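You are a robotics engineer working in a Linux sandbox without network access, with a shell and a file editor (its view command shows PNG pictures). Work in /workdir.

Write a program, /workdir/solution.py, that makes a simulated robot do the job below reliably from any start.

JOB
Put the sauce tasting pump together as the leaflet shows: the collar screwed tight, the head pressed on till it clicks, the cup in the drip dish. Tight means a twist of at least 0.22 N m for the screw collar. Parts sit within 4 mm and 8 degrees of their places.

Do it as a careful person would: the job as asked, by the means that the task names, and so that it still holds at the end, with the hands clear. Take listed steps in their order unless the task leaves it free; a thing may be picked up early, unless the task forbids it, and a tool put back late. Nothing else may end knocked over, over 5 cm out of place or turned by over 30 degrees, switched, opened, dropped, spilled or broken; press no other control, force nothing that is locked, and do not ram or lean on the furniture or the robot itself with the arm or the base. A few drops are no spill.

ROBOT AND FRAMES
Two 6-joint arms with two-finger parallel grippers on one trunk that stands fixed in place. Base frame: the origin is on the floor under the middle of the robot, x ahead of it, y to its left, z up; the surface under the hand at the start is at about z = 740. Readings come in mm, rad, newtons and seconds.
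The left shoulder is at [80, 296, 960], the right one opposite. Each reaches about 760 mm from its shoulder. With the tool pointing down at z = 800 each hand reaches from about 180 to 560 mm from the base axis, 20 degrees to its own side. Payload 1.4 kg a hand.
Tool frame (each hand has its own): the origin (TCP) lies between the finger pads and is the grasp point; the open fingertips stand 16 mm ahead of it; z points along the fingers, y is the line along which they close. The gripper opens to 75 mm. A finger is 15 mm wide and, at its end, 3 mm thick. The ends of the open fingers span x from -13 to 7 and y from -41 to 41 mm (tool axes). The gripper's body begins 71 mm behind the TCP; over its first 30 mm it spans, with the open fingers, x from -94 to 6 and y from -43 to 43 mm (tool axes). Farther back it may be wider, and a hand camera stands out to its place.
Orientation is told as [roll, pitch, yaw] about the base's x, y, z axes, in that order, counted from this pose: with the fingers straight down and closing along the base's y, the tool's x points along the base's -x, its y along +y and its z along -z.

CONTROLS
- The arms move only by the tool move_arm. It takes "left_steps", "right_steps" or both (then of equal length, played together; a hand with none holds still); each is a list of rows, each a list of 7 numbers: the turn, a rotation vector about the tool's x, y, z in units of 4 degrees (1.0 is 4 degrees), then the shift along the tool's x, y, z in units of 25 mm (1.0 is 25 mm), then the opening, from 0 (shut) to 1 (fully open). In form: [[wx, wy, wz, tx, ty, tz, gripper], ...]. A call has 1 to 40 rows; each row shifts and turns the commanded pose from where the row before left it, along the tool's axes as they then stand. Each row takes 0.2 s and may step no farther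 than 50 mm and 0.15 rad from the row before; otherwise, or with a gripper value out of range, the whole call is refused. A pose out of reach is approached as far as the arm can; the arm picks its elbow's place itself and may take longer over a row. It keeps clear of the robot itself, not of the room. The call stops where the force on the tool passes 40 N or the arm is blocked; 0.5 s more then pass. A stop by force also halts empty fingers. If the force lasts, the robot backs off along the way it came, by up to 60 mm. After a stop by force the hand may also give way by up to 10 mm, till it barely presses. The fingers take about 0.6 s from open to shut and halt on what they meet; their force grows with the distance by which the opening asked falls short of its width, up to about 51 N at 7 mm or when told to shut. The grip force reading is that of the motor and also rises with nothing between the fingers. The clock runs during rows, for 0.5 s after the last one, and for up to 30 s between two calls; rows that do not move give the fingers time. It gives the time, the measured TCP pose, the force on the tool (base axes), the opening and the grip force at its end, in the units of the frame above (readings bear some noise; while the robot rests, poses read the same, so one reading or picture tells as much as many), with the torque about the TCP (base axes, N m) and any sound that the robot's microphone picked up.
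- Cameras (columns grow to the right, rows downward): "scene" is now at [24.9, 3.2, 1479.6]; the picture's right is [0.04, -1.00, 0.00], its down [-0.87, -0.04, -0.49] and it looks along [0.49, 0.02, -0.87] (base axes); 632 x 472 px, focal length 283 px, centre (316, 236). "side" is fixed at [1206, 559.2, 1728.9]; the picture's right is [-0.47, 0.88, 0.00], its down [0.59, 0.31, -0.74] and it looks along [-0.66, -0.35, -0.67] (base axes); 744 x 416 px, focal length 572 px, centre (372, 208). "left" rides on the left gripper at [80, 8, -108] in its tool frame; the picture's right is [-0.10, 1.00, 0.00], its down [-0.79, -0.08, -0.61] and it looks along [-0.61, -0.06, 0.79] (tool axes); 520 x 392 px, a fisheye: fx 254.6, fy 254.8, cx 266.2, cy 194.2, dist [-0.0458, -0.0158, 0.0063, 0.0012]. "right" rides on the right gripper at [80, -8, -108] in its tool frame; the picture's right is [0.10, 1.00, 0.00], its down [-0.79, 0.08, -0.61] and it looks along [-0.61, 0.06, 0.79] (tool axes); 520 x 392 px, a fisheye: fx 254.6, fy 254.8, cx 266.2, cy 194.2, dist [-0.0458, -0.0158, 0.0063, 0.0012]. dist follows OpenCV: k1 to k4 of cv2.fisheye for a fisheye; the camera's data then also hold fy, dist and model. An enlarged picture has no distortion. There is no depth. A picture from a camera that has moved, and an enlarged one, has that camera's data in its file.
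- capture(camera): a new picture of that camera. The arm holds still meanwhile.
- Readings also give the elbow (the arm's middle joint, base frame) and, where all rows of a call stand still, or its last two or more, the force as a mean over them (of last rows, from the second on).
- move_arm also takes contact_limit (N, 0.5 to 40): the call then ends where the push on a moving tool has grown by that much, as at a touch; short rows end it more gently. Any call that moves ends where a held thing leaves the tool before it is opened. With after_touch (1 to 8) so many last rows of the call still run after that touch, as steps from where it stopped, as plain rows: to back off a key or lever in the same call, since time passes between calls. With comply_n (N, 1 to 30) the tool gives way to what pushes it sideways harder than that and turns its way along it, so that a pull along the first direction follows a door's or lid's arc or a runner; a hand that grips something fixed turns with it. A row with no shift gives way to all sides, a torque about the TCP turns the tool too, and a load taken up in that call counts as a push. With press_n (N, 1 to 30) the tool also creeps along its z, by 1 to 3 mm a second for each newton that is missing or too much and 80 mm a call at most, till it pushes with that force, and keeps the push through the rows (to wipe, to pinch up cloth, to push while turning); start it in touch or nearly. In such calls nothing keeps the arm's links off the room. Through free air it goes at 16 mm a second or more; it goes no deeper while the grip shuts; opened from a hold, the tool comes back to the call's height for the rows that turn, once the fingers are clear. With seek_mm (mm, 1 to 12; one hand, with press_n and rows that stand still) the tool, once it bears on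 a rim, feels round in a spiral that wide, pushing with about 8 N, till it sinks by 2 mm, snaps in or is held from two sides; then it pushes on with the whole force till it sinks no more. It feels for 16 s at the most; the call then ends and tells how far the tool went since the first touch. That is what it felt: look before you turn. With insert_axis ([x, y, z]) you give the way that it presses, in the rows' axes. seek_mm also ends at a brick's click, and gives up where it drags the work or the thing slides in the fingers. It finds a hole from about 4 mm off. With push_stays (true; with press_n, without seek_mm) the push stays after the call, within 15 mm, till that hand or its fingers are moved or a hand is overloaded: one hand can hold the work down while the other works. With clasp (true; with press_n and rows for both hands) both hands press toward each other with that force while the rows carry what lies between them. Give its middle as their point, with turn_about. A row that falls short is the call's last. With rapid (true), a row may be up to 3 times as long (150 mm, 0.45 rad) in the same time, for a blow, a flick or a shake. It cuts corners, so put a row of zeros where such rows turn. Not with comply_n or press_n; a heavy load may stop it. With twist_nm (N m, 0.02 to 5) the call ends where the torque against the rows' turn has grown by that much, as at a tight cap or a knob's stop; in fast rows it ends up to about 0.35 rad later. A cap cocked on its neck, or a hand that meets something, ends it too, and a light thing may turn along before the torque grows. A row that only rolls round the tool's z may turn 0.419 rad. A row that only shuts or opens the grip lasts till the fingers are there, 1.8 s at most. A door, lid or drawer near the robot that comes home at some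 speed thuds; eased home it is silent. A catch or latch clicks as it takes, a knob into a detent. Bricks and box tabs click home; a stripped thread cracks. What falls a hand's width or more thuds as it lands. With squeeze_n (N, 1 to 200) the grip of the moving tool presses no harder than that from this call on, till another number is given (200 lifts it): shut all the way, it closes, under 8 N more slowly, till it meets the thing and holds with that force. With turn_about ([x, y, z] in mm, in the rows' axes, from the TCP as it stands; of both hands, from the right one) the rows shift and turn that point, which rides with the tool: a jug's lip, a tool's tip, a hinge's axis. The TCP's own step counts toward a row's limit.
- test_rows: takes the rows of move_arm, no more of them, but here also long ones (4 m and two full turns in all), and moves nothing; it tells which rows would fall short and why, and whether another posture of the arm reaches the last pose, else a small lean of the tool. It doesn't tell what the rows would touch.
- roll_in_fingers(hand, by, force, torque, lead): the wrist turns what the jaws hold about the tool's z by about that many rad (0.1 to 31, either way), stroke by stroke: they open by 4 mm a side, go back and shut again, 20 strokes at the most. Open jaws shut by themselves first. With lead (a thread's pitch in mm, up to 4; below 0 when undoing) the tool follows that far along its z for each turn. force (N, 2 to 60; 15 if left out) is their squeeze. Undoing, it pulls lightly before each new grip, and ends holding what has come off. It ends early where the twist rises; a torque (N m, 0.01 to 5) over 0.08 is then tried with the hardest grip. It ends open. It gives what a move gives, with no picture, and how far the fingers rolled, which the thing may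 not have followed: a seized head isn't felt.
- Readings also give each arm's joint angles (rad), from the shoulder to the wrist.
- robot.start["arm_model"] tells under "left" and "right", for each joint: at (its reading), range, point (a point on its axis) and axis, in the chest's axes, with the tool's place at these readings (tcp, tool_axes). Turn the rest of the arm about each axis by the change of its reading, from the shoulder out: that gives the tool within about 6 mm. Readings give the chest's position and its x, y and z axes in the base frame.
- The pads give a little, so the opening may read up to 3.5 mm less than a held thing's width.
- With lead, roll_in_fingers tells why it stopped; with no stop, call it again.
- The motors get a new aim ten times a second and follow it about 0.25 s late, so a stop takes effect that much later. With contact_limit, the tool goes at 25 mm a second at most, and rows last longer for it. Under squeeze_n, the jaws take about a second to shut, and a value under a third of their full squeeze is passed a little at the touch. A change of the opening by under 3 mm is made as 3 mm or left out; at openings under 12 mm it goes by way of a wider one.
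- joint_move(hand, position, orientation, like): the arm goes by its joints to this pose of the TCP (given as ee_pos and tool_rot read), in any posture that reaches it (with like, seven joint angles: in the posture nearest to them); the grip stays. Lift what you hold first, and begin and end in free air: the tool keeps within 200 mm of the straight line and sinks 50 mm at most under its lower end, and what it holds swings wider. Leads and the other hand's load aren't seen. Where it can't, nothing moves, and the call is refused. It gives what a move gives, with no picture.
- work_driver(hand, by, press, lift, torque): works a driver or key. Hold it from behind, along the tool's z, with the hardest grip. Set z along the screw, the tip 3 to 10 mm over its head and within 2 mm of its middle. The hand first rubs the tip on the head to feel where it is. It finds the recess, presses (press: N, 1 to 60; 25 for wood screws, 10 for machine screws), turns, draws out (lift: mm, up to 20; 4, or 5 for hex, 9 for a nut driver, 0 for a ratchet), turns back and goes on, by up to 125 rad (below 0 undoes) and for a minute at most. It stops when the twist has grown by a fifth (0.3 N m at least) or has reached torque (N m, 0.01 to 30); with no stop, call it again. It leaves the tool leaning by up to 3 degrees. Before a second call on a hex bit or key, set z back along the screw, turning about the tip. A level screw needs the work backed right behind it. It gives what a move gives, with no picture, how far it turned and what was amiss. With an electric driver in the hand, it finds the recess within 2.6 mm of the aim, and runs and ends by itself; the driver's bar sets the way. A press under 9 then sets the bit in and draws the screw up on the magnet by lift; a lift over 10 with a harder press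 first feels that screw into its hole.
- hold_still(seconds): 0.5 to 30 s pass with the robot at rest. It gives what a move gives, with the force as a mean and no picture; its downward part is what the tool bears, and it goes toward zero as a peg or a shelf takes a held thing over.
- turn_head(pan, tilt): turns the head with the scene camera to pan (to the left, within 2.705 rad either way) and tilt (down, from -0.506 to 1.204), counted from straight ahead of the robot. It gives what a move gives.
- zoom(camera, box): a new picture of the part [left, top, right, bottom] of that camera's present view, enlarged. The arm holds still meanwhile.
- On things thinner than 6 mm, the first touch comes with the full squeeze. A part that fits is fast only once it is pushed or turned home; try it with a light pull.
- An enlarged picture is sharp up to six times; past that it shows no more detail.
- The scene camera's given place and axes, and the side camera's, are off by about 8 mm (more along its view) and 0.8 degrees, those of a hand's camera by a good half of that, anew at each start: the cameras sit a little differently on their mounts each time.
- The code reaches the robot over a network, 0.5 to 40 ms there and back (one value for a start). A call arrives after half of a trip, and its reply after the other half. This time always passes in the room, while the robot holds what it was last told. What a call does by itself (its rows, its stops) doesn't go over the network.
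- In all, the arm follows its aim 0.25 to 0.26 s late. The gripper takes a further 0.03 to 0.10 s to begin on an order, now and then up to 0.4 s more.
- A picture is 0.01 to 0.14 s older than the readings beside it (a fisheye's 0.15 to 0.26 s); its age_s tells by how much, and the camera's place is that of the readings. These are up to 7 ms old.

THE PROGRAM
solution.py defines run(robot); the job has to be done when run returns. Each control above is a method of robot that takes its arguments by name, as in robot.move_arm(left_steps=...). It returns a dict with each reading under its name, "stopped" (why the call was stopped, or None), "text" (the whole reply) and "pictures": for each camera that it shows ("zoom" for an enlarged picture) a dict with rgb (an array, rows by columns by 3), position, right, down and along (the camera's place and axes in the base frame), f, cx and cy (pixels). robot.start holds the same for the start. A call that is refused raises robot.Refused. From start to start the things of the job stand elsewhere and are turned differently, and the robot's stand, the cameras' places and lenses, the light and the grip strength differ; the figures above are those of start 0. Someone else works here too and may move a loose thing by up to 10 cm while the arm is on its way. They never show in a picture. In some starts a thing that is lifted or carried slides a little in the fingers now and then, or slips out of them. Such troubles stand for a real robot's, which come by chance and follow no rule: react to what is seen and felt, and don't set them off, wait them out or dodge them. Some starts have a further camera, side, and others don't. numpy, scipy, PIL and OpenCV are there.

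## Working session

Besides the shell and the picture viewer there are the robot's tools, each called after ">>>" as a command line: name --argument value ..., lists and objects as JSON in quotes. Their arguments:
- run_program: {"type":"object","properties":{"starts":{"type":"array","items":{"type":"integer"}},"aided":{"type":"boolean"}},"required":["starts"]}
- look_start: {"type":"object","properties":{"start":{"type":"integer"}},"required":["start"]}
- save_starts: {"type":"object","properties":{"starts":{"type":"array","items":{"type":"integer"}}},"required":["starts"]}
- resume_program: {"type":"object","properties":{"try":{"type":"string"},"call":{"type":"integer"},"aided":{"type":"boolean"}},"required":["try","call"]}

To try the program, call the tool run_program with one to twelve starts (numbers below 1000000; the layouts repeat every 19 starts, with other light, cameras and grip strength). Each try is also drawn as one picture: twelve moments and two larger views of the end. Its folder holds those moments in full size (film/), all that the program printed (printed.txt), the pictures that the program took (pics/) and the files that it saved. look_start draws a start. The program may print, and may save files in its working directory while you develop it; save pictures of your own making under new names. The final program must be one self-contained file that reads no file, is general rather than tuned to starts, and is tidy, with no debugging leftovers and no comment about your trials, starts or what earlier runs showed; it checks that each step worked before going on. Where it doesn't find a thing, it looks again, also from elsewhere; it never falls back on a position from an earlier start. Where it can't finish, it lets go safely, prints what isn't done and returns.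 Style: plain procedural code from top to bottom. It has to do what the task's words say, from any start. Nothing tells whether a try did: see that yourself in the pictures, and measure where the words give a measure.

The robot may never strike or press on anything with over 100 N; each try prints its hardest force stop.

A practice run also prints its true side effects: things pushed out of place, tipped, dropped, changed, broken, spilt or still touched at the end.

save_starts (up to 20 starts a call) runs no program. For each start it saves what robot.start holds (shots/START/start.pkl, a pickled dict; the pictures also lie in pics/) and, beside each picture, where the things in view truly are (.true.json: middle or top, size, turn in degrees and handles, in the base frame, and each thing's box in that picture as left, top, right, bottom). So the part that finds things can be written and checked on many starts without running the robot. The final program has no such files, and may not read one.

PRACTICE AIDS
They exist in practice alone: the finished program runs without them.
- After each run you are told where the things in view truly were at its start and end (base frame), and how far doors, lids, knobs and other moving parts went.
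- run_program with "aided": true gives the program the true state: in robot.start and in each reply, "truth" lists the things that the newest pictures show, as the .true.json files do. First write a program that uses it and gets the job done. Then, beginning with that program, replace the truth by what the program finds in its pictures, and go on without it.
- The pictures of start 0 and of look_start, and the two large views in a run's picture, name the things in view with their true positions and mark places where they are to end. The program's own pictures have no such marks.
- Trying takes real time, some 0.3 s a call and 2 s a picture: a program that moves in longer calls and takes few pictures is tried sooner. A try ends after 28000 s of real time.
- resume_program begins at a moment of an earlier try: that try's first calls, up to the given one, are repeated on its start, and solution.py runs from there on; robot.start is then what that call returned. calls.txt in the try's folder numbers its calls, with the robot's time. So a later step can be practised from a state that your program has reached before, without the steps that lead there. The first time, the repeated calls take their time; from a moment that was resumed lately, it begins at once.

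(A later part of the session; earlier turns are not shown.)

```bash
cd /workdir && cat src/c_vision.py src/d_arm.py src/e_clear.py
```

```text
# ---------------------------------------------------------------- edges in pictures

BINS = 12


def make_view(picture, camera_pose):
    """A picture with its sharp edges (soft shadows are played down) and their strength by direction."""
    image = np.sqrt(picture["rgb"].astype(np.float32) + 4)
    (gx, gy), (wide_x, wide_y) = ([cv2.Sobel(cv2.GaussianBlur(image, (0, 0), blur), -1, k, 1 - k, scale=1 / 8)
                                   for k in (1, 0)] for blur in (0.8, 2.8))
    energy = (gx * gx + gy * gy).mean(2)
    sharp = 1.5 * np.clip(1 - np.sqrt((wide_x ** 2 + wide_y ** 2).mean(2) / (energy + 1e-6)), 0, 1)
    gain = sharp[..., None] / max(0.17, 3.5 * float(np.sqrt(np.percentile(energy, 35))))
    gx, gy = gx * gain, gy * gain
    xx, xy, yy = (gx * gx).mean(2), (gx * gy).mean(2), (gy * gy).mean(2)
    layers = []
    for angle in np.arange(BINS) * np.pi / BINS:
        c, s = float(np.cos(angle)), float(np.sin(angle))
        across = np.maximum(xx * c * c + 2 * xy * c * s + yy * s * s, 0)
        layer = np.tanh(np.maximum(np.sqrt(across) - np.sqrt(np.maximum(xx + yy - across, 0)), 0))
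        layers.append(cv2.GaussianBlur(cv2.dilate(layer, np.ones((3, 3))), (0, 0), 1.0))
    return Record(T=camera_pose, f=picture["f"], middle=np.array([picture["cx"], picture["cy"]]) - 0.5,
                  size=np.array(image.shape[1::-1]), rgb=picture["rgb"], gx=gx, gy=gy, layers=np.array(layers),
                  blockers={})


def project(view, points):
    local = (points - view.T[:3, 3]) @ view.T[:3, :3]
    return view.middle + view.f * local[..., :2] / np.maximum(local[..., 2:], 1)


def in_frame(view, pixels, border=3):
    return ((pixels > border) & (pixels < view.size - 1 - border)).all(-1)


def sample(image, pixels):
    pixels = pixels.astype(np.float32)
    return cv2.remap(image, pixels[..., 0], pixels[..., 1], cv2.INTER_LINEAR)


def shape_of(name):
    if name == "cup" and name in state.held:
        return cup_shape(np.clip(state.width[state.held[name]] / (state.hold.width - 1), 0.8, 1), axes(0, state.known[name][1, :3], UP))
    if name == "ball" and name in state.known and middle_of(name)[2] > TABLE + 30:
        return [Record(kind="ball", radius=6.0, in_open=False)]
    return finger_shapes(state.width[name]) if name in SIDE else SHAPES[name]


def visible_edges(view, name, T, spacing=5):
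    """The contour of a thing at T, in its own frame, without what other things hide or the frame cuts off."""
    eye = spot(inv(T) @ view.T)
    points, tangents = contour(shape_of(name), eye, spacing * norm(eye) / view.f)
    world = carry(T, points)
    seen = in_frame(view, project(view, world))
    rays = world[:, None] + unit(spot(view.T) - world)[:, None] * RAY_STEPS
    for other, (shape, pose) in view.blockers.items():
        if other != name:
            seen[seen] = ~inside(shape, (rays[seen] - pose[:3, 3]) @ pose[:3, :3]).any(1)
    return points[seen], tangents[seen], seen.mean()


def pixels_and_normals(view, T, points, tangents):
    pixels = project(view, carry(T, points))
    return pixels, unit(project(view, carry(T, points + 0.1 * tangents)) - pixels)[:, ::-1] * [-1, 1]


def direction_bins(normals):
    return np.round(np.arctan2(normals[:, 1], normals[:, 0]) * BINS / np.pi).astype(int) % BINS


def pixel_gradient(view, T, points):
    """How the pixels of these points change with a motion of T: an array of 2 x 6 matrices."""
    local = (points - view.T[:3, 3]) @ view.T[:3, :3]
    rows = view.T[:3, :2].T - (local[:, :2] / local[:, 2:])[..., None] * view.T[:3, 2]
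    rows = rows * (view.f / local[:, 2])[:, None, None]
    return np.concatenate([np.cross((points - spot(T))[:, None], rows), rows], -1)


def surprise(prior, cov, T):
    drift = motion_between(prior, T)
    return drift @ np.linalg.solve(cov, drift)


def add_window(total, image, pixel):
    """Adds the part of an image that lies about a pixel."""
    u, v = np.round(pixel).astype(int) - len(total) // 2
    window = image[max(v, 0):max(v + len(total), 0), max(u, 0):max(u + len(total), 0)]
    total[max(-v, 0):max(-v, 0) + window.shape[0], max(-u, 0):max(-u, 0) + window.shape[1]] += window


def slide_onto_edges(view, T, points, tangents, cov, against):
    """T moved across the view, as far as its covariance allows, to where its edges match best, and that match."""
    pixels, normals = pixels_and_normals(view, T, points, tangents)
    middle = points.mean(0, keepdims=True)
    gradient = pixel_gradient(view, T, carry(T, middle))[0]
    pixel_cov = gradient @ cov @ gradient.T
    span = int(min(3 * np.sqrt(pixel_cov.diagonal().max()), 150)) + 2
    score = np.zeros((2 * span + 1, 2 * span + 1), np.float32)
    for pixel, k in zip(pixels, direction_bins(normals)):
        add_window(score, view.layers[k], pixel)
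    add_window(score, -len(points) * against, project(view, spot(T)))
    (a, b), (_, c), offsets = *inv(pixel_cov + np.eye(2)), np.arange(-span, span + 1.0)
    score = score / len(points) - 0.005 * (a * offsets ** 2 + 2 * b * np.outer(offsets, offsets) + c * offsets[:, None] ** 2)
    goal = project(view, carry(T, middle))[0] + np.unravel_index(score.argmax(), score.shape)[::-1] - span
    for _ in range(3):
        T = nudged(T, cov @ gradient.T @ np.linalg.solve(pixel_cov, goal - project(view, carry(T, middle))[0]))
    return T, score.max()


def unseen(T):
    return Record(T=T, quality=0.0, share=0.0, length=0.0)


def settle_on_edges(view, name, T, prior, cov, widths=(4, 3, 2, 2, 1.3, 1, 1)):
    """Moves a thing from T till its edges lie on those of the picture.

    Returns the pose, the share of its edges that match (less if they all run one way), and what the picture
    alone says about the pose: rows whose product with (motion from T, 1) is the misfit.
    """
    stiffness = np.eye(7)
    stiffness[1:, 1:] = inv(cov)
    for stage, width in enumerate(widths):
        if stage % 4 == 0:
            points, tangents, share = visible_edges(view, name, T)
        if len(points) < 12:
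            return unseen(T)
        pixels, normals = pixels_and_normals(view, T, points, tangents)
        steps = np.arange(-np.ceil(2.5 * width) - 1, np.ceil(2.5 * width) + 1.1, 0.5)
        probes = pixels[:, None] + normals[:, None] * steps[:, None]
        gx, gy, (nx, ny) = sample(view.gx, probes), sample(view.gy, probes), normals.T[..., None, None]
        across, askew = (np.sqrt((g * g).mean(-1)) for g in (gx * nx + gy * ny, gx * ny - gy * nx))
        edge = np.maximum(across - askew, 0)
        peak = (edge[:, 1:-1] >= edge[:, :-2]) & (edge[:, 1:-1] > edge[:, 2:])
        best = np.argmax(peak * np.tanh(edge[:, 1:-1] / 2.4) * np.exp(-steps[1:-1] ** 2 / (2 * width ** 2)), 1)
        before, top, after = (edge[np.arange(len(edge)), best + k] for k in range(3))
        miss = -steps[best + 1] - 0.25 * np.clip((before - after) / np.minimum(before - 2 * top + after, -1e-6), -1, 1)
        strength = np.tanh(top) ** 2 * peak[np.arange(len(edge)), best]
        world = carry(T, points)
        swelling = ((pixels - pixels.mean(0)) * normals).sum(1) * 0.15 / norm(world.std(0))
        J = np.column_stack([swelling, np.einsum("ni,nij->nj", normals, pixel_gradient(view, T, world))])
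        drift, left = np.r_[0, motion_between(prior, T)], miss
        for _ in range(4):
            weight = 0.5 * strength / (1 + (left / (0.6 * width)) ** 2) ** 2
            step = -np.linalg.solve(J.T @ (J * weight[:, None]) + stiffness, J.T @ (weight * miss) + stiffness @ drift)
            left = miss + J @ step
        T = nudged(T, step[1:])
    rows = np.column_stack([J, miss + J[:, 1:] @ step[1:]]) * np.sqrt(weight)[:, None]
    rows = np.linalg.qr(np.vstack([rows, np.eye(8)[0]]), mode="r")[1:7, 1:]
    match, facing = strength * np.exp(-left ** 2 / 3), (normals @ RADIAL[:50:4, :2].T) ** 4
    weakest = ((match @ facing + 2 * match.mean()) / (facing.sum(0) + 2)).min()
    return Record(T=T, quality=min(match.mean(), 2.2 * weakest), share=share, rows=rows, middle=world.mean(0),
                  length=len(points) * norm(spot(T) - spot(view.T)) / view.f)


def colour_masks(view):
    r, g, b = np.moveaxis(cv2.GaussianBlur(view.rgb, (0, 0), 1.5).astype(np.float32) + 10, -1, 0)
    masks = {"red": r > 1.5 * np.maximum(g, b), "blue": (b > 1.35 * r) & (b > 1.1 * g),
             "green": (g > 1.25 * r) & (g > 1.08 * b)}
    plain, dark = ~sum(masks.values()).astype(bool), r + g + b < 0.5 * np.percentile(r + g + b, 85)
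    return {**masks, "dark": plain & dark, "pale": plain & ~dark}


def clutter(view, name, T):
    """For each pixel, how much speaks against a ball there: a spring's coils go on beyond it, and pegs are green."""
    if name != "ball" or not shape_of(name)[0].in_open:
        return np.zeros(view.size[::-1], np.float32)
    radius = 6 * view.f / ((spot(T) - spot(view.T)) @ view.T[:3, 2])
    distance = np.hypot(*np.mgrid[(slice(-int(1.7 * radius) - 1, int(1.7 * radius) + 2),) * 2]) / radius
    edges, green = (cv2.filter2D(image.astype(np.float32), -1, area / max(area.sum(), 1)) for image, area in
                    ((view.layers.max(0), np.abs(distance - 1.5) < 0.2), (colour_masks(view)["green"], distance < 0.7)))
    return 2 * np.maximum(edges - 0.6, 0) + 2 * np.maximum(green - 0.8, 0)


def sight(view, name, T, cov):
    """The best fit of a thing that is expected at T with this covariance."""
    points, tangents, _ = visible_edges(view, name, T)
    if len(points) < 12:
        return unseen(T)
    points, tangents = points[::len(points) // 120 + 1], tangents[::len(points) // 120 + 1]
    gradients = pixel_gradient(view, T, carry(T, points))
    mean = gradients.mean(0)
    unslid = cov - cov @ mean.T @ np.linalg.solve(mean @ cov @ mean.T + 0.01 * np.eye(2), mean @ cov)
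    blur = np.sqrt(np.einsum("nij,jk,nik->n", gradients, unslid, gradients).mean())
    motions = rng.multivariate_normal(np.zeros(6), unslid, int(np.clip(5 * blur - 8, 0, 60)), check_valid="ignore")
    against = clutter(view, name, T)
    starts = [slide_onto_edges(view, nudged(T, motion), points, tangents, cov, against) for motion in [np.zeros(6), *motions]]
    starts.sort(key=lambda start: -start[1])
    fits = [settle_on_edges(view, name, start, T, cov) for start, _ in starts[:2 + len(starts) // 15]]
    for fit in fits:
        fit.quality -= sample(against, project(view, spot(fit.T))[None, None]).item()
    return max(fits, key=lambda fit: fit.quality - 0.003 * surprise(T, cov, fit.T))


# ---------------------------------------------------------------- the arms

LOWEST = np.array([-2.58, -1.535, 0.33, -1.536, 0.035, -2.059])
HIGHEST = np.array([3.0, 2.059, 3.054, 1.536, 3.107, 2.059])
PARKED = np.array([-0.5, -0.1, 1.55, 1.2, np.pi / 2, 0.0])
FLANGE = spin("y", 90 * DEG) @ shift(44, 0, 166.3)
DOWN = spin("y", np.pi)
CAMERA = {hand: axes([80, 7.8 * s, -108.2], [-0.098 * s, 0.995, 0], [-0.609, -0.06 * s, 0.791])
          for hand, s in SIDE.items()}
# An arm's errors, in order: each joint's offset, sag, sine term, cosine term and play, then the camera's mount.
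PLAY, PLAY_SIZE, MOUNT = slice(23, 29), 0.002, slice(29, 35)
ERROR_MEANS = np.r_[np.zeros(6), 0.001, 0.001, 0.012, 0.014, 0.014, np.zeros(24)]
ERROR_SIZES = np.r_[0.015, [0.035] * 5, 0.002, 0.002, 0.005, 0.004, 0.002, [0.015] * 12, [PLAY_SIZE] * 6,
                    [0.006] * 3, 3, 3, 7]


def links(hand, q):
    """Frames at joints 2 to 6 and of the tool, for one set of joint angles or many."""
    s, q = SIDE[hand], np.moveaxis(q, -1, 0)
    upper = shift(60, 300 * s, 960) @ spin("z", -s * q[0]) @ shift(20) @ spin("y", q[1])
    fore = upper @ shift(z=264) @ spin("y", q[2] - np.pi / 2)
    wrist = fore @ shift(245, 0, 60) @ spin("y", q[3])
    swivel = wrist @ shift(74) @ spin("z", s * (q[4] - np.pi / 2))
    roll = swivel @ spin("x", -s * q[5])
    return upper, fore, wrist, swivel, roll, roll @ FLANGE


def solve_joints(hand, T):
    """Joint angles for tool poses; an elbow angle of zero marks a pose that is too far."""
    s, roll = SIDE[hand], T @ inv(FLANGE)
    x, y, z = np.moveaxis(spot(roll) - [60, 300 * s, 960], -1, 0)
    heading = np.arctan2(y, x)
    M = spin("z", -heading) @ roll
    pitch = np.arctan2(-M[..., 2, 0], M[..., 0, 0])
    out, up, fore = np.hypot(x, y) - 20 - 74 * np.cos(pitch), z + 74 * np.sin(pitch), np.hypot(245, 60)
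    bend = np.arccos(np.clip((out ** 2 + up ** 2 - 264 ** 2 - fore ** 2) / (2 * 264 * fore), -1, 1))
    shoulder = np.pi / 2 - np.arctan2(up, out) - np.arctan2(fore * np.sin(bend), 264 + fore * np.cos(bend))
    elbow = (bend + np.arctan2(60, 245)) * (bend > 0)
    return np.stack([-s * heading, shoulder, elbow, pitch - shoulder - elbow + np.pi / 2,
                     np.pi / 2 + s * np.arcsin(np.clip(M[..., 1, 0], -1, 1)),
                     -s * np.arctan2(-M[..., 1, 2], M[..., 1, 1])], -1)


def joint_error(hand, q, known=None):
    """True less read joint angles."""
    errors, s = (known or state.known)[hand], SIDE[hand]
    upper, fore, wrist, swivel, roll, tool = links(hand, q)
    masses = [(1.2, spot(upper, z=132)), (1.0, spot(fore, 122, 0, 30)), (0.4, spot(swivel)),
              (0.35, spot(swivel, 30)), (0.6, spot(tool, -35, 0, -85))]
    loads = [0 * q[..., 0]]
    for k, (T, axis, sign) in enumerate([(upper, 1, 1), (fore, 1, 1), (wrist, 1, 1), (swivel, 2, s), (roll, 0, -s)]):
        arm = sum(mass * (place - T[..., :3, 3]) for mass, place in masses[k:])
        loads.append(0.00981 * sign * (arm[..., 0] * T[..., 1, axis] - arm[..., 1] * T[..., 0, axis]))
    sag = np.stack(loads, -1) * np.r_[0, errors[6:11]]
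    return errors[:6] + sag + np.sin(q) * errors[11:17] + np.cos(q) * errors[17:23] + errors[PLAY]


def reading(hand):
    """The tool's pose as the arm itself reckons it."""
    roll, pitch, yaw = state.reply[hand + "_tool_rot"]
    return shift(*state.reply[hand + "_ee_pos"]) @ spin("z", yaw) @ spin("y", pitch) @ spin("x", roll) @ DOWN


def joints_now(hand, known=None):
    return state.joints[hand] + joint_error(hand, state.joints[hand], known)


def as_read(hand, q):
    return q - joint_error(hand, q - joint_error(hand, q - joint_error(hand, q)))


def tool_now(hand, known=None):
    return links(hand, joints_now(hand, known))[-1]


def camera_mount(hand, known=None):
    return CAMERA[hand] @ nudged(EYE, (known or state.known)[hand][MOUNT])


def joint_slack(hand, q):
    """How far, about in rad, these true joint angles are from the nearest stop or dead centre.

    The dead centres are the stretched elbow, the wrist turned square and the wrist right over the shoulder.
    """
    read = q - joint_error(hand, q)
    stops = np.minimum(read - LOWEST, HIGHEST - read).min(-1)
    bend = np.maximum(np.minimum(q, read)[..., 2] - np.arctan2(60, 245), 0)
    shoulder, fore, wrist = np.moveaxis(np.cumsum(q[..., 1:4], -1), -1, 0)
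    outward = 20 + 264 * np.sin(shoulder) + 245 * np.sin(fore) - 60 * np.cos(fore) + 74 * np.sin(wrist)
    return np.min([stops, bend ** 2 / 2 - 0.015, 1.3 - np.abs(q[..., 4] - np.pi / 2), (outward - 50) / 400], axis=0)


# ---------------------------------------------------------------- what is believed
# state.known holds each arm's errors, the scene camera's pose and the pose of each thing that has been found
# (in the tool frame while it is held). state.doubt is their joint covariance. Each sighting corrects them all.

SLOTS = {"left": np.arange(35), "right": np.arange(35, 70),
         **{name: 70 + 6 * k + np.arange(6) for k, name in enumerate(["scene", *SHAPES])}}


def pose_of(name, known=None):
    known = known or state.known
    if name in SIDE:
        return tool_now(name, known)
    return tool_now(state.held[name], known) @ known[name] if name in state.held else known[name]


def camera_now(camera, known=None):
    return pose_of(camera, known) @ (camera_mount(camera, known) if camera in SIDE else EYE)


def standing_things():
    return {name: T for name, T in state.known.items() if name in SHAPES and name not in state.held}


def assume(key, value, cov):
    """Replaces a belief by a new one that is independent of all the others."""
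    state.known[key] = value
    state.doubt[SLOTS[key]] = state.doubt[:, SLOTS[key]] = 0
    loosen(key, cov)


def loosen(key, cov):
    state.doubt[np.ix_(SLOTS[key], SLOTS[key])] += cov


def forget(name):
    if name in state.known:
        state.last_seen[name] = [np.r_[middle_of(name)[:2], TABLE + 20]]
    state.known.pop(name, None)
    state.held.pop(name, None)


def shake_play(hand, travelled):
    """What was learnt about the play of a joint fades as that joint moves."""
    kept, slots = np.exp(-np.abs(travelled) / 0.03), SLOTS[hand][PLAY]
    state.known[hand][PLAY] *= kept
    state.doubt[slots] *= kept[:, None]
    state.doubt[:, slots] *= kept
    state.doubt[slots, slots] += (1 - kept ** 2) * PLAY_SIZE ** 2


def changed(value, step):
    return nudged(value, step) if value.ndim == 2 else value + step


def apparent(view, name, known=None):
    return view.T @ inv(camera_now(view.camera, known)) @ pose_of(name, known)


def expectation(view, name):
    """Where a thing should appear in a view, and how that changes with each belief."""
    T, H = apparent(view, name), np.zeros((6, len(state.doubt)))
    for key in {view.camera, name, state.held.get(name, name)}:
        for column, step in zip(SLOTS[key], 1e-4 * np.eye(len(SLOTS[key]))):
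            known = {**state.known, key: changed(state.known[key], step)}
            H[:, column] = motion_between(T, apparent(view, name, known)) / 1e-4
    return T, H


def correct(A, misfit, noise):
    """A step of the Kalman filter, for a misfit that changes with the beliefs by A."""
    total = A @ state.doubt @ A.T + noise
    gain = np.linalg.solve(total, A @ state.doubt).T
    state.known = {key: changed(value, -gain[SLOTS[key]] @ misfit) for key, value in state.known.items()}
    state.doubt -= gain @ total @ gain.T
    state.doubt = (state.doubt + state.doubt.T) / 2


def learn(view, fit, T, H):
    """Corrects all beliefs by a fit of the thing that was expected at T."""
    rows = fit.rows[:, :6]
    flaws = spread(0.3, 0.3, 0.12, 0.12, fit.middle - spot(fit.T)) + along(0.005 * (fit.middle - spot(view.T)))
    correct(rows @ H, fit.rows @ np.r_[motion_between(fit.T, T), 1], rows @ flaws @ rows.T + np.eye(6))


def settle_upright(name, height):
    """Corrects all beliefs by the fact that a thing stands upright at this height."""
    T = pose_of(name)
    A = np.eye(len(state.doubt))[SLOTS[name][[0, 1, 5]]]
    correct(A, [-T[1, 2], T[0, 2], T[2, 3] - height], np.diag([0.1 * DEG, 0.1 * DEG, 0.15]) ** 2)
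# ---------------------------------------------------------------- keeping clear

HAND_BALLS = np.array(
    [(x, y, -74, 14) for x in np.linspace(-82, -5, 5) for y in (-32, -11, 11, 32)] + [(-80, 0, -93, 19)]
    + [(-44, 0, z, 31) for z in (-100, -120, -140)] + [(x, 0, -119, 10) for x in range(-5, 70, 14)]
    + [(85, y, -118, 20) for y in (-8, 8)], float)
LINK_BALLS = [np.array(balls, float) for balls in (
    [(0, 0, 180, 55), (0, 0, 264, 60)],
    [(60, 0, 55, 55), (120, 0, 60, 48), (180, 0, 60, 48), (245, 0, 60, 50)],
    [(74, 0, 0, 42), (74, 0, 50, 42), (74, 0, 70, 42), (37, 0, 25, 42)])]
HAND_SHAPE = [block((-94, 6), (-43, 43), (-88, -57)), solid([(-170, 30), (-88, 30)], at=shift(-44)),
              block((70, 104), (-22, 22), (-134, -100)), block((-20, 70), (-10, 10), (-125, -113))]
TRUNK = hulls([block((-300, 158), (-435, 435), (795, 862)), solid([(860, 45), (1560, 45)]),
               *(solid([(860, 55), (990, 55)], at=shift(60, y)) for y in (300, -300))])
# What the robot keeps its arms out of, going by their readings.
KEEP_OUT = hulls([block((-300, 168), (-470, 470), (785, 864)),
                  *(solid([(860, 75), (1005, 75)], at=shift(60, y)) for y in (300, -300))])
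# The fittings behind the work and the wall beside it, in the stand's frame.
ROOM = hulls([block((290, 900), (-900, 700), (0, 350)), block((-900, 900), (-900, -680), (0, 900))])


def hand_balls(opening):
    """Balls (x, y, z, radius) that fill the gripper, in the tool frame."""
    rows = []
    for z, count in ((14.3, 3), (9, 3), (3, 3), (-4, 4), (-12, 4), (-22, 4), (-34, 4), (-46, 4), (-59, 5)):
        edge, radius = np.interp(z, FINGER[:, 0], FINGER[:, 1]), np.interp(z, FINGER[:, 0], FINGER[:, 2]) / 2
        places = np.linspace(edge + radius, FINGER_BACK + 1 - radius, count)
        rows += [(x, side * (opening / 2 + radius), z, radius) for x in places for side in (1, -1)]
    return np.vstack([rows, HAND_BALLS])


def part_balls(name, T):
    """Balls that fill a part at T."""
    rows = []
    for pose, half, corner in HULLS[name]:
        radius = norm(half[:2] - corner) + corner
        heights = np.linspace(-half[2], half[2], int(2 * half[2] / max(radius, 6)) + 2) * 0.8
        if radius < 15:
            rows += [(*spot(T @ pose, z=z), radius) for z in heights]
        else:
            rims = [ring(z, *(half[:2] - 4), max(corner - 4, 0), 0, 0)[::6] for z in heights]
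            rows += [(*point, 5) for point in carry(T @ pose, np.vstack(rims))]
    return np.array(rows)


def arm_balls(hand, q, balls):
    """Centres and radii of the balls that fill an arm, with these balls riding on its tool."""
    frames = links(hand, q)
    centres = [carry(T, b[:, :3]) for T, b in zip((*frames[:3], frames[-1]), (*LINK_BALLS, balls))]
    return np.concatenate(centres, -2), np.concatenate([b[:, 3] for b in (*LINK_BALLS, balls)])


def riding_balls(hand):
    """The gripper's balls as it stands, and those of what it holds."""
    held = [part_balls(name, state.known[name]) for name, holder in state.held.items() if holder == hand]
    return np.vstack([hand_balls(state.width[hand]), *held])


def obstacles(skip=(), moved=None, room=ROOM):
    """Hulls of the robot's trunk, the room and the known things, some skipped or taken as moved."""
    known = {**standing_things(), **(moved or {})}
    placed = [(T, HULLS[name]) for name, T in known.items() if name not in skip]
    placed += [(known["stand"], room)] if "stand" in known else []
    return TRUNK + [(T @ pose, half, corner) for T, boxes in placed for pose, half, corner in boxes]


def distance_to(boxes, centres, radii, horizon=60.0):
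    """The least distance between each set of balls and these hulls, counted up to the horizon."""
    least = np.full(centres.shape[:-2], horizon)
    flat, each = centres.reshape(-1, 3), np.broadcast_to(radii, centres.shape[:-1]).ravel()
    for T, half, corner in boxes:
        extent = np.abs(T[:3, :3]) @ half + horizon
        near = np.flatnonzero(np.abs(flat[:, 2] - T[2, 3]) < extent[2] + each)
        near = near[(np.abs(flat[near, :2] - T[:2, 3]) < extent[:2] + each[near, None]).all(1)]
        np.minimum.at(least.reshape(-1), near // len(radii), hull_distance(T, half, corner, flat[near]) - each[near])
    return least


def gap_to_balls(points, centres, radii):
    """Each point's distance from the nearest of these balls."""
    flat = points.reshape(-1, 3)
    batches = np.array_split(flat, len(flat) // 4000 + 1)
    return np.concatenate([(cdist(batch, centres) - radii).min(1) for batch in batches]).reshape(points.shape[:-1])


def clearance(hand, q, balls, boxes, other_q=None):
    """How far the arm stays from the table, these hulls and the other arm, for each set of joint angles."""
    centres, radii = arm_balls(hand, q, balls)
    least = np.minimum(distance_to(boxes, centres, radii), (centres[..., 2] - radii).min(-1) - TABLE)
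    least = np.minimum(least, distance_to(KEEP_OUT, *arm_balls(hand, q - joint_error(hand, q), balls)))
    other = OTHER[hand]
    theirs, sizes = arm_balls(other, joints_now(other) if other_q is None else other_q, riding_balls(other))
    berths = sizes + np.where(sizes > 40, 25, 10)
    return np.minimum(least, (gap_to_balls(centres, theirs[sizes > 4], berths[sizes > 4]) - radii).min(-1))
```

```bash
cd /workdir && cat src/g_look.py src/h_find.py
```

```text
# ---------------------------------------------------------------- looking

def good_fit(name):
    """The share of a thing's edges that must match for it to count as seen."""
    return {"spring": 0.33, "ball": 0.37, "jar": 0.38, "cup": 0.36, "dish": 0.36, "stand": 0.5}.get(name, 0.42)


def photograph(camera, point, radius):
    """An enlarged view of the ball with this radius about a point."""
    lens = state.lenses[camera]
    if camera != "scene":
        command("hold_still", seconds=0.5)
    local = spot(inv(camera_now(camera)), *point)
    if camera == "scene":
        middle, half = lens["f"] * local[:2] / local[2], lens["f"] * radius / local[2] * np.array([4 / 3, 1])
    else:
        angle = np.arctan2(norm(local[:2]), local[2])
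        bent = angle * (1 + np.polyval([*lens["dist"][::-1], 0], angle ** 2))
        middle, half = lens["f"] * bent * unit(local[:2]), np.full(2, lens["f"] * radius / norm(local))
    size = np.array(lens["rgb"].shape[1::-1])
    half = np.minimum(half * max(1, size[0] / 12 / half[0]), size / 2)
    middle = np.clip(middle + [lens["cx"], lens["cy"]], half, size - half)
    box = np.round(np.r_[middle - half, middle + half]).astype(int).tolist()
    view = make_view(state.robot.zoom(camera=camera, box=box)["pictures"]["zoom"], camera_now(camera))
    view.camera = camera
    return view


def place_blockers(view):
    view.blockers = {name: (SHAPES[name], apparent(view, name)) for name in state.known if name in SHAPES}
    for hand in SIDE:
        shape = finger_shapes(state.width[hand]) + HAND_SHAPE * (hand != view.camera)
        view.blockers[hand] = (shape, apparent(view, hand))


def recognise(view, name, allowance=None, strict=0.0, search=None):
    """Looks for a thing where it is believed to be, or within an allowance of that, and learns from it.

    A covariance to search within takes the place of the belief's own.
    Returns True if it is there, False if it is not, and None if too little of it would show.
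    """
    place_blockers(view)
    T, H = expectation(view, name)
    extra = 0 if allowance is None else H[:, SLOTS[name]] @ allowance @ H[:, SLOTS[name]].T
    cov = (2 * H @ state.doubt @ H.T + extra if search is None else search) + spread(0.3, 0.3, 0.3, 0.3)
    fit = sight(view, name, T, cov)
    report(view, name, T, cov, fit)
    if fit.quality < good_fit(name) + strict or surprise(T, cov, fit.T) > 30:
        return False if fit.share > 0.25 else None
    if allowance is not None:
        loosen(name, allowance)
    learn(view, fit, T, H)
    return True


def middle_of(name):
    return spot(pose_of(name), *MIDDLES[name])


def size_of(name):
    return norm(part_balls(name, EYE)[:, :3] - MIDDLES[name], axis=1).max() + 6


def nudge_allowance(name, across):
    """How a standing thing may have been shifted and turned since it was seen."""
    return spread(across / 7, across / 2, across, across / 7, middle_of(name) - spot(pose_of(name)))


def look_about(camera, point, but=None):
    """Takes a wide view of what stands round a point, which also tells the camera where it is."""
    view = photograph(camera, point, 130)
    for other in sorted(standing_things(), key=lambda other: -size_of(other)):
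        if other not in (but, "leaflet", *state.fitted) and norm(middle_of(other) - point) < size_of(other) + 90:
            recognise(view, other, nudge_allowance(other, 1.0 if other in SEATS else 0.3), strict=0.08)
    view.T = camera_now(camera)
    return view


def viewpoints(hand, point, directions, distance, scatter, count=12000):
    """Joint angles from which the hand's camera sees a point past its fingers, the best first."""
    looks = unit(directions[rng.integers(len(directions), size=count)] + rng.normal(0, scatter, (count, 3)))
    ranges, offsets = distance * (1 + np.abs(rng.normal(0, 2 * scatter, count))), rng.normal(0, 0.15, (2, count))
    cameras = axes(point - looks * ranges[:, None], rng.normal(size=(count, 3)), looks)
    q = solve_joints(hand, cameras @ spin("x", -0.4 - np.abs(offsets[0]) / 2) @ spin("y", offsets[1])
                     @ inv(camera_mount(hand)))
    cost = 3 * cdist(looks, directions).min(1) + ranges / distance + 0.15 * norm(q - joints_now(hand), axis=1)
    good = np.flatnonzero(joint_slack(hand, q) > 0.08)
    lines = point - looks[good, None] * (ranges[good, None] * np.linspace(0.25, 1, 16))[..., None]
    past_arm = gap_to_balls(lines, *arm_balls(OTHER[hand], joints_now(OTHER[hand]), HAND_BALLS)).min(1)
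    good = good[np.minimum(distance_to(obstacles(), lines, np.zeros(16)), past_arm) > 12]
    return q[good[np.argsort(cost[good])[:400]]]


def look_from(hand, point, directions, distance, margin=30.0, coming=()):
    """Brings a hand's camera to where it looks at a point as nearly along one of these directions as it can.

    It leaves room for the other arm's coming joint angles.
    """
    for scatter in (0.15, 0.3, 0.6):
        q = viewpoints(hand, point, unit(np.array(directions, float)), distance, scatter)
        for other_q in (None, *coming):
            q = q[clearance(hand, q, riding_balls(hand), obstacles(), other_q) > margin] if len(q) else q
        for _ in range(3):
            if len(q):
                with suppress(NoWay):
                    return travel(hand, q[0], margin)
                q = q[norm(q - q[0], axis=1) > 0.8]
    raise NoWay(f"the {hand} camera cannot get a view")


def calibrate(hand):
    """The hand looks at its own fingers, and at the stand from several sides."""
    count, s = 0, SIDE[hand]
    for x, y in ((0.3, -0.2), (0, 0.25), (0.7, -0.1), (0.1, -0.7), (0.6, -0.6)) * 2:
        look_from(hand, middle_of("stand"), [(x, s * y, -1)], 260 if count else 300, 30 if count else 55)
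        if count < 2:
            set_fingers(hand, (75, 30)[count])
            recognise(photograph(hand, spot(tool_now(hand)), state.width[hand] / 2 + 24), hand)
            set_fingers(hand, 75)
        count += bool(recognise(photograph(hand, middle_of("stand"), 120 if count else 150), "stand"))
        if count == 5:
            break
    travel(hand, PARKED)
    if count < 3:
        raise Trouble(f"the {hand} camera does not make out the stand")


# ---------------------------------------------------------------- finding things

# How a thing can rest, the usual ways first: its direction that points up, and the height of its middle.
RESTS = {
    "leaflet": [(0, 0, 1, 132)], "stand": [(0, 0, 1, 15)], "board": [(0, 0, 1, 8)],
    "head": [(0, 0, 1, 16), (-0.09, 0.95, 0.3, 12.3), (-0.09, -0.95, 0.3, 12.3), (0, 0, -1, 16)],
    "piston": [(0, 0, 1, 33), (1, 0, -0.09, 8.3)],
    "dish": [(0, 0, 1, 8), (0, 0, -1, 8)],
    "collar": [(0, 0, 1, 14), (0, 0, -1, 15), (1, 0, -0.73, 21.8)],
    "jar": [(0, 0, 1, 52), (1, 0, 0, 28), (0, 0, -1, 53)],
    "barrel": [(1, 0, 0.16, 13.5), (0, 0, -1, 56)],
    "cup": [(0, 0, 1, 18), (1, 0, 0.19, 18.7), (0, 0, -1, 18)],
    "spring": [(0, 0, 1, 18), (1, 0, 0, 9)],
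    "ball": [(0, 0, 1, 6)],
}
# Ways of standing on an edge from which a part that was upside down tips over into a handier rest.
TIPPING = {"head": [(0, 1, -0.2, 21.3), (0, -1, -0.2, 21.3)], "cup": [(1, 0, -0.3, 26.4)], "collar": [(1, 0, 0.8, 28.8)],
           "dish": [(0, 1, 0.7, 25.1), (1, 0, 0.7, 28.1)]}
COLOURS = {"head": "red", "piston": "blue", "board": "green", "dish": "dark", "collar": "dark", "barrel": "pale",
           "cup": "pale"}


def rest_poses(name, rest, step):
    """Poses of a thing that rests in this way over the base's origin, turned by steps of so many degrees."""
    T = shift(z=TABLE + rest[3]) @ inv(axes(MIDDLES[name], [1, 0, 0.01], rest[:3]))
    period = SEATS[name].turn if name in SEATS and abs(rest[2]) == 1 else 360
    return spin("z", np.arange(0, period if period > 15 else 1, step) * DEG) @ T


def rest_with(name, up, raised=0):
    """The rest of a part that has this direction up and touches the ground, or something so much higher."""
    balls = part_balls(name, shift(*-np.array(MIDDLES[name])))
    return *up, raised + (balls[:, 3] - balls[:, :3] @ up).max()


def any_rests(name):
    """Ways a part may lie on or against other things, some 18 degrees apart."""
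    period = SEATS[name].turn
    return [rest_with(name, spot(spin("z", turn * DEG) @ spin("y", lean), z=1), 6) for lean in np.linspace(0, np.pi, 11)
            for turn in np.linspace(0, period, max(round(period * np.sin(lean) / 18), 1), endpoint=False)]


def colour_mask(view, name):
    """The pixels whose colour suits a thing."""
    masks = colour_masks(view)
    if name in COLOURS:
        return masks[COLOURS[name]]
    return cv2.blur((masks["pale"] | masks["green"]).astype(np.float32), (41, 41)) > 0.3


def unexplained(view, skip=()):
    """The pixels that show neither the robot nor a known thing, though things may lie on flat and on skipped ones."""
    mask, boxes = np.ones(view.size[::-1], np.uint8), obstacles(skip, room=[])
    for hand in SIDE:
        centres, radii = arm_balls(hand, joints_now(hand), riding_balls(hand))
        boxes += [(shift(*centre), np.full(3, radius), radius) for centre, radius in zip(centres, radii)]
    for T, half, corner in boxes:
        points = carry(T, np.vstack([ring(z, *half[:2], corner, 0, 0)[::4] for z in (-half[2], half[2])]))
        depth = (points - spot(view.T)) @ view.T[:3, 2] - 20
        front, back = points[depth > 0, None], points[depth <= 0]
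        cuts = front + (back - front) * (depth[depth > 0, None] / (depth[depth > 0, None] - depth[depth <= 0]))[..., None]
        if len(front) and hull_distance(T, half, corner, spot(view.T)) > 10:
            outline = cv2.convexHull(project(view, np.vstack([front[:, 0], *cuts])).astype(np.int32))
            cv2.polylines(mask, [outline], True, 0, 7)
            if half[2] > 6 or half[:2].min() < 60:
                cv2.fillConvexPoly(mask, outline, 0)
    return mask


def ground_height(points):
    """How high the board or the stand's plate lifts what lies at these places."""
    height = 0 * points[..., 0]
    for name in {"board", "stand"} & set(state.known):
        T, half, _ = HULLS[name][0]
        height += 2 * half[2] * (np.abs(carry(inv(pose_of(name) @ T), points)[..., :2]) < half[:2] + 3).all(-1)
    return height


def ground_points(view, pixels, height):
    """Where the rays through these pixels are so high over the table."""
    rays = np.column_stack([(pixels - view.middle) / view.f, np.ones(len(pixels))]) @ view.T[:3, :3].T
    return spot(view.T) + rays * ((TABLE + height - view.T[2, 3]) / np.minimum(rays[:, 2], -0.05))[:, None]


def edge_scores(view, layers, name, T, offsets):
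    """How well a thing at T matches the edge layers after each of these shifts."""
    central = shift(*offsets.mean(0)) @ T
    points, tangents = contour(SHAPES[name], spot(inv(central) @ view.T), size_of(name) / 6)
    chosen = np.unique(np.linspace(0, len(points) - 1, 70).astype(int))
    bins = direction_bins(pixels_and_normals(view, central, points[chosen], tangents[chosen])[1])
    moves, score = (offsets @ view.T[:3, :3]).astype(np.float32), 0
    for point, k in zip(carry(inv(view.T) @ T, points[chosen]).astype(np.float32), bins):
        u, v = (((point[i] + moves[:, i]) * view.f / np.maximum(point[2] + moves[:, 2], 1) + view.middle[i] + 0.5)
                .astype(int).clip(0, view.size[i] - 1) for i in (0, 1))
        score += layers[k, v, u]
    return score / len(bins)


def guesses(view, name, about=None):
    """For each way a thing may rest and be turned, the pose at which it matches the unexplained edges best.

    About a given point it may lie askew on anything, so there only the very edges of known things are left out.
    """
    askew = about is not None
    beneath = [other for other in standing_things() if askew and other != "leaflet"]
    free = unexplained(view, beneath)
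    layers = view.layers * free
    for other in beneath:
        pixels, normals = pixels_and_normals(view, pose_of(other), *visible_edges(view, other, pose_of(other), 3)[:2])
        for (u, v), k in zip(pixels.astype(int), direction_bins(normals)):
            layers[np.arange(k - 2, k + 3) % BINS, v - 3:v + 5, u - 3:u + 5] = 0
    size = size_of(name) * view.f / norm(ground_points(view, view.size[None] / 2, 0) - spot(view.T))
    layers = np.array([cv2.dilate(layer, np.ones((max(int(size / 18 * askew), 1) * 2 + 1,) * 2)) for layer in layers])
    busy = cv2.blur((layers.max(0) > 0.6).astype(np.float32), (int(1.5 * size),) * 2) > 0.08
    likely = cv2.dilate(colour_mask(view, name) * free, np.ones((7, 7))) & busy
    stride = 3 + askew
    pixels, out = stride * np.argwhere(likely[::stride, ::stride])[:, ::-1], []
    for rest in any_rests(name) if askew else RESTS[name]:
        middles = ground_points(view, pixels, rest[3] + ground_height(ground_points(view, pixels, rest[3] + 4)))
        if askew:
            middles = middles[norm((middles - about)[:, :2], axis=1) < 175]
        elif name in SEATS:
            middles = middles[(np.abs(carry(inv(pose_of("stand")), middles)[:, :2] - [25, -70]) < [265, 570]).all(1)]
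        for T in rest_poses(name, rest, 18 if askew else 400 / size) if len(middles) else ():
            if name not in ("leaflet", "stand") or T[0, 0] > 0.7:
                offsets = middles - spot(T, *MIDDLES[name])
                u, v = project(view, middles).astype(int).clip(0, view.size - 1).T
                score = edge_scores(view, layers, name, T, offsets) - clutter(view, name, shift(*middles.mean(0)))[v, u]
                out.append(Record(score=score.max(), view=view, rest=rest, T=shift(*offsets[score.argmax()]) @ T))
    return out


def rest_allowance(name, T, across):
    """How far off a thing at rest may be; near the board it may lie partly on it."""
    uneven = name in SEATS and np.ptp(ground_height(spot(T, *MIDDLES[name]) + (size_of(name) + 9) * RADIAL)) > 0
    lean = 5 if uneven and name in ("barrel", "head") else 0.3 if abs(T[2, 2]) > 0.999 else 2
    turn = min(400 / size_of(name), 5)
    return spread(lean, turn, across, 4 if uneven else 0.4, T[:3, :3] @ MIDDLES[name])


def colour_share(view, name, T):
    u, v = project(view, part_balls(name, T)[:, :3]).astype(int).clip(0, view.size - 1).T
    return colour_mask(view, name)[v, u].mean()


def merit(view, name, fit):
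    """A fit's quality, less if little of the thing shows or its colour is wrong."""
    return fit.quality * min(fit.share + 0.3, 1) * min(colour_share(view, name, fit.T) + 0.4, 1)


def locate(name, views):
    """Looks for a thing all over these views, makes sure of it in a close-up and adds it to what is known."""
    fits, tested = [], []
    for view in views:
        view.T = camera_now(view.camera)
        place_blockers(view)
    ranked = sorted((g for view in views for g in guesses(view, name)), key=lambda g: -g.score)
    for guess in [g for rest in RESTS[name] for g in [g for g in ranked if g.rest == rest][:5]]:
        range_doubt = along((0.006 if "stand" in state.known else 0.025) * (spot(guess.T) - spot(guess.view.T)))
        guess.doubt = rest_allowance(name, guess.T, 3) + spread(0.7, 0, 0, 2) + range_doubt
        fit = sight(guess.view, name, guess.T, guess.doubt)
        guess.merit = merit(guess.view, name, fit)
        if guess.merit > good_fit(name) + 0.08:
            fits.append(guess)
    for guess in sorted(fits, key=lambda g: 0.13 * (g.rest != RESTS[name][0]) - g.merit
                        + 0.25 * state.mistaken.count((name, g.rest))):
        if all(norm(spot(guess.T) - place) > 10 for place in tested):
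            tested.append(spot(guess.T))
            assume(name, guess.T, rest_allowance(name, guess.T, 10))
            note("located", name, guess.merit, guess.view.camera, middle_of(name), guess.T[2, :3])
            view = photograph(guess.view.camera, middle_of(name), size_of(name) + 20)
            if recognise(view, name, strict=0.08, search=guess.doubt + spread(0.5, 0.5, 2, 1)):
                state.finder[name], state.rest[name] = guess.view.camera, guess.rest
                return
            forget(name)


def end_over_end(name, T):
    return T @ shift(z=2 * MIDDLES[name][2]) @ spin("x", np.pi)


def askew_poses(view, name, about):
    """The few poses, of all that a part can have about a point, that fit a view best."""
    place_blockers(view)
    ranked, fits = sorted(guesses(view, name, about), key=lambda g: -g.score), []
    while ranked and len(fits) < 30:
        T = ranked[0].T
        ranked = [g for g in ranked if norm(motion_between(T, g.T) * [60, 60, 60, 1, 1, 1]) > 28]
        doubt = spread(7, 7, 3, 3, T[:3, :3] @ MIDDLES[name]) + along(12 * unit(spot(T) - spot(view.T)))
        fits.append(sight(view, name, T, doubt))
    poses = [fit.T for fit in sorted(fits, key=lambda fit: -merit(view, name, fit))[:6]]
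    return poses + [end_over_end(name, T) for T in poses[:2]]


def agreement(views, name, T, first):
    """How well the views agree on a part that the first one shows at T, and the pose that they make of it."""
    out, depth = Record(T=T, total=0, explained=0), 16
    for view in sorted(views, key=lambda view: view is first):
        doubt = spread(3, 3, 2.5, 2.5, T[:3, :3] @ MIDDLES[name]) + along(depth * unit(spot(T) - spot(first.T)))
        fit = sight(view, name, out.T, doubt)
        gain = fit.quality * min(colour_share(view, name, fit.T) + 0.6, 1) - good_fit(name) - 0.05
        out.total += gain * min(fit.share / 0.5, 1)
        out.explained += gain * fit.length
        if gain > 0 and fit.share > 0.3:
            out.T, depth = fit.T, 2
    return out


def search_round(name, point):
    """Looks for a part in any pose at all about a point, from the head and from both hands."""
    views, poses = [], []
    for camera in ("scene", *SIDE):
        with suppress(NoWay):
            if camera in SIDE:
                look_from(camera, point, [(0.3, -0.7 * SIDE[camera], -1)], 270, 50)
            views.append(look_about(camera, point))
            poses += [(T, views[-1]) for T in askew_poses(views[-1], name, point)]
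    best = max((agreement(views, name, *pose) for pose in [*poses, (seat_of(name), views[0])]), key=lambda a: a.explained)
    note("search round", name, best.total, len(views), spot(best.T, *MIDDLES[name]), best.T[2, :3])
    if best.total > 0.3:
        T = end_over_end(name, best.T) if name == "spring" and best.T[2, 2] < 0 else best.T
        assume(name, T, spread(4, 4, 4, 4, T[:3, :3] @ MIDDLES[name]))
        state.finder[name] = state.rest[name] = None
        for view in views[1:]:
            recognise(view, name)
    park()
    if name in state.known:
        recognise(photograph("scene", middle_of(name), size_of(name) + 20), name)
    return name in state.known


def missing_parts():
    return [name for name in RESTS if name in SEATS and name not in state.known]


def table_spots():
    return [spot(pose_of("stand"), x, y) for x in (-160, 60) for y in (-130, 130, -400, 400)]


def search_from_head():
    if missing_parts():
        views = [photograph("scene", point, 150) for point in table_spots()]
        for name in missing_parts():
            locate(name, views)


def search_from_hands(wanted):
    """The hands' cameras go over the table till all parts are found, and more closely for the one wanted now."""
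    for distance, slant in ((300, -0.3), (260, 0.4)):
        for point in table_spots():
            hand = "left" if point[1] > pose_of("stand")[1, 3] else "right"
            if wanted in missing_parts() or (missing_parts() and slant < 0):
                with suppress(NoWay):
                    look_from(hand, point, [(slant, 0, -1)], distance, 50)
                    view = photograph(hand, point, 0.55 * distance)
                    for name in missing_parts():
                        locate(name, [view])
                    travel(hand, PARKED)


def maybe_askew(name):
    """Whether a part has fallen, or has been sought in vain as if it lay flat."""
    return name != "ball" and (name in state.fallen or state.tries > 2)


def check_table(wanted):
    """Looks whether the loose parts still lie where they were, and finds those that do not."""
    park()
    views = [photograph("scene", spot(pose_of("stand"), -30, y), 230) for y in (-250, 250)]
    for name in SEATS:
        if name in state.known and name not in state.fitted and state.finder[name] == "scene":
            view, allowance = views[int(middle_of(name)[1] > pose_of("stand")[1, 3])], nudge_allowance(name, 1.5)
            if not recognise(view, name, allowance, strict=0.12):
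                if recognise(photograph("scene", middle_of(name), size_of(name) + 20), name, allowance) is False:
                    note("gone", name)
                    forget(name)
    was_over_seat = over_seat(wanted)
    if maybe_askew(wanted):
        forget(wanted)
        for point in state.last_seen.get(wanted, []) + table_spots() * (state.tries % 4 == 3):
            if search_round(wanted, point):
                break
    search_from_head()
    search_from_hands(wanted)
    if wanted not in state.known:
        if not was_over_seat:
            raise Trouble(f"the {wanted} is nowhere to be seen")
        assume(wanted, seat_of(wanted), spread(3, 3, 3, 5))


def turn_head(pan, tilt):
    command("turn_head", pan=pan, tilt=tilt)
    picture = state.robot.capture(camera="scene")["pictures"]["scene"]
    T = axes(picture["position"], picture["right"], picture["along"])
    assume("scene", T, spread(0.6, 0.6, 5, 5) + along(18 * T[:3, 2]))
    if "stand" in state.known:
        recognise(photograph("scene", middle_of("stand"), 160), "stand")


def survey():
    """Finds the stand, the leaflet, the board and the parts, and learns the errors of both arms."""
    park()
    for pan, tilt in ((0, 1.05), (0.3, 0.95), (-0.3, 1.15)):
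        turn_head(pan, tilt)
        for name, point in (("stand", (420, 0, TABLE)), ("leaflet", (600, 220, 870)), ("board", (370, 240, TABLE))):
            for radius in (270, 400):
                if name not in state.known:
                    locate(name, [photograph("scene", np.array(point), radius)])
        if {"stand", "leaflet", "board"} <= set(state.known):
            break
    if "stand" not in state.known:
        raise Trouble("the stand is nowhere to be seen")
    if pan:
        turn_head(0, 1.05)
    search_from_head()
    for hand in SIDE:
        calibrate(hand)
```

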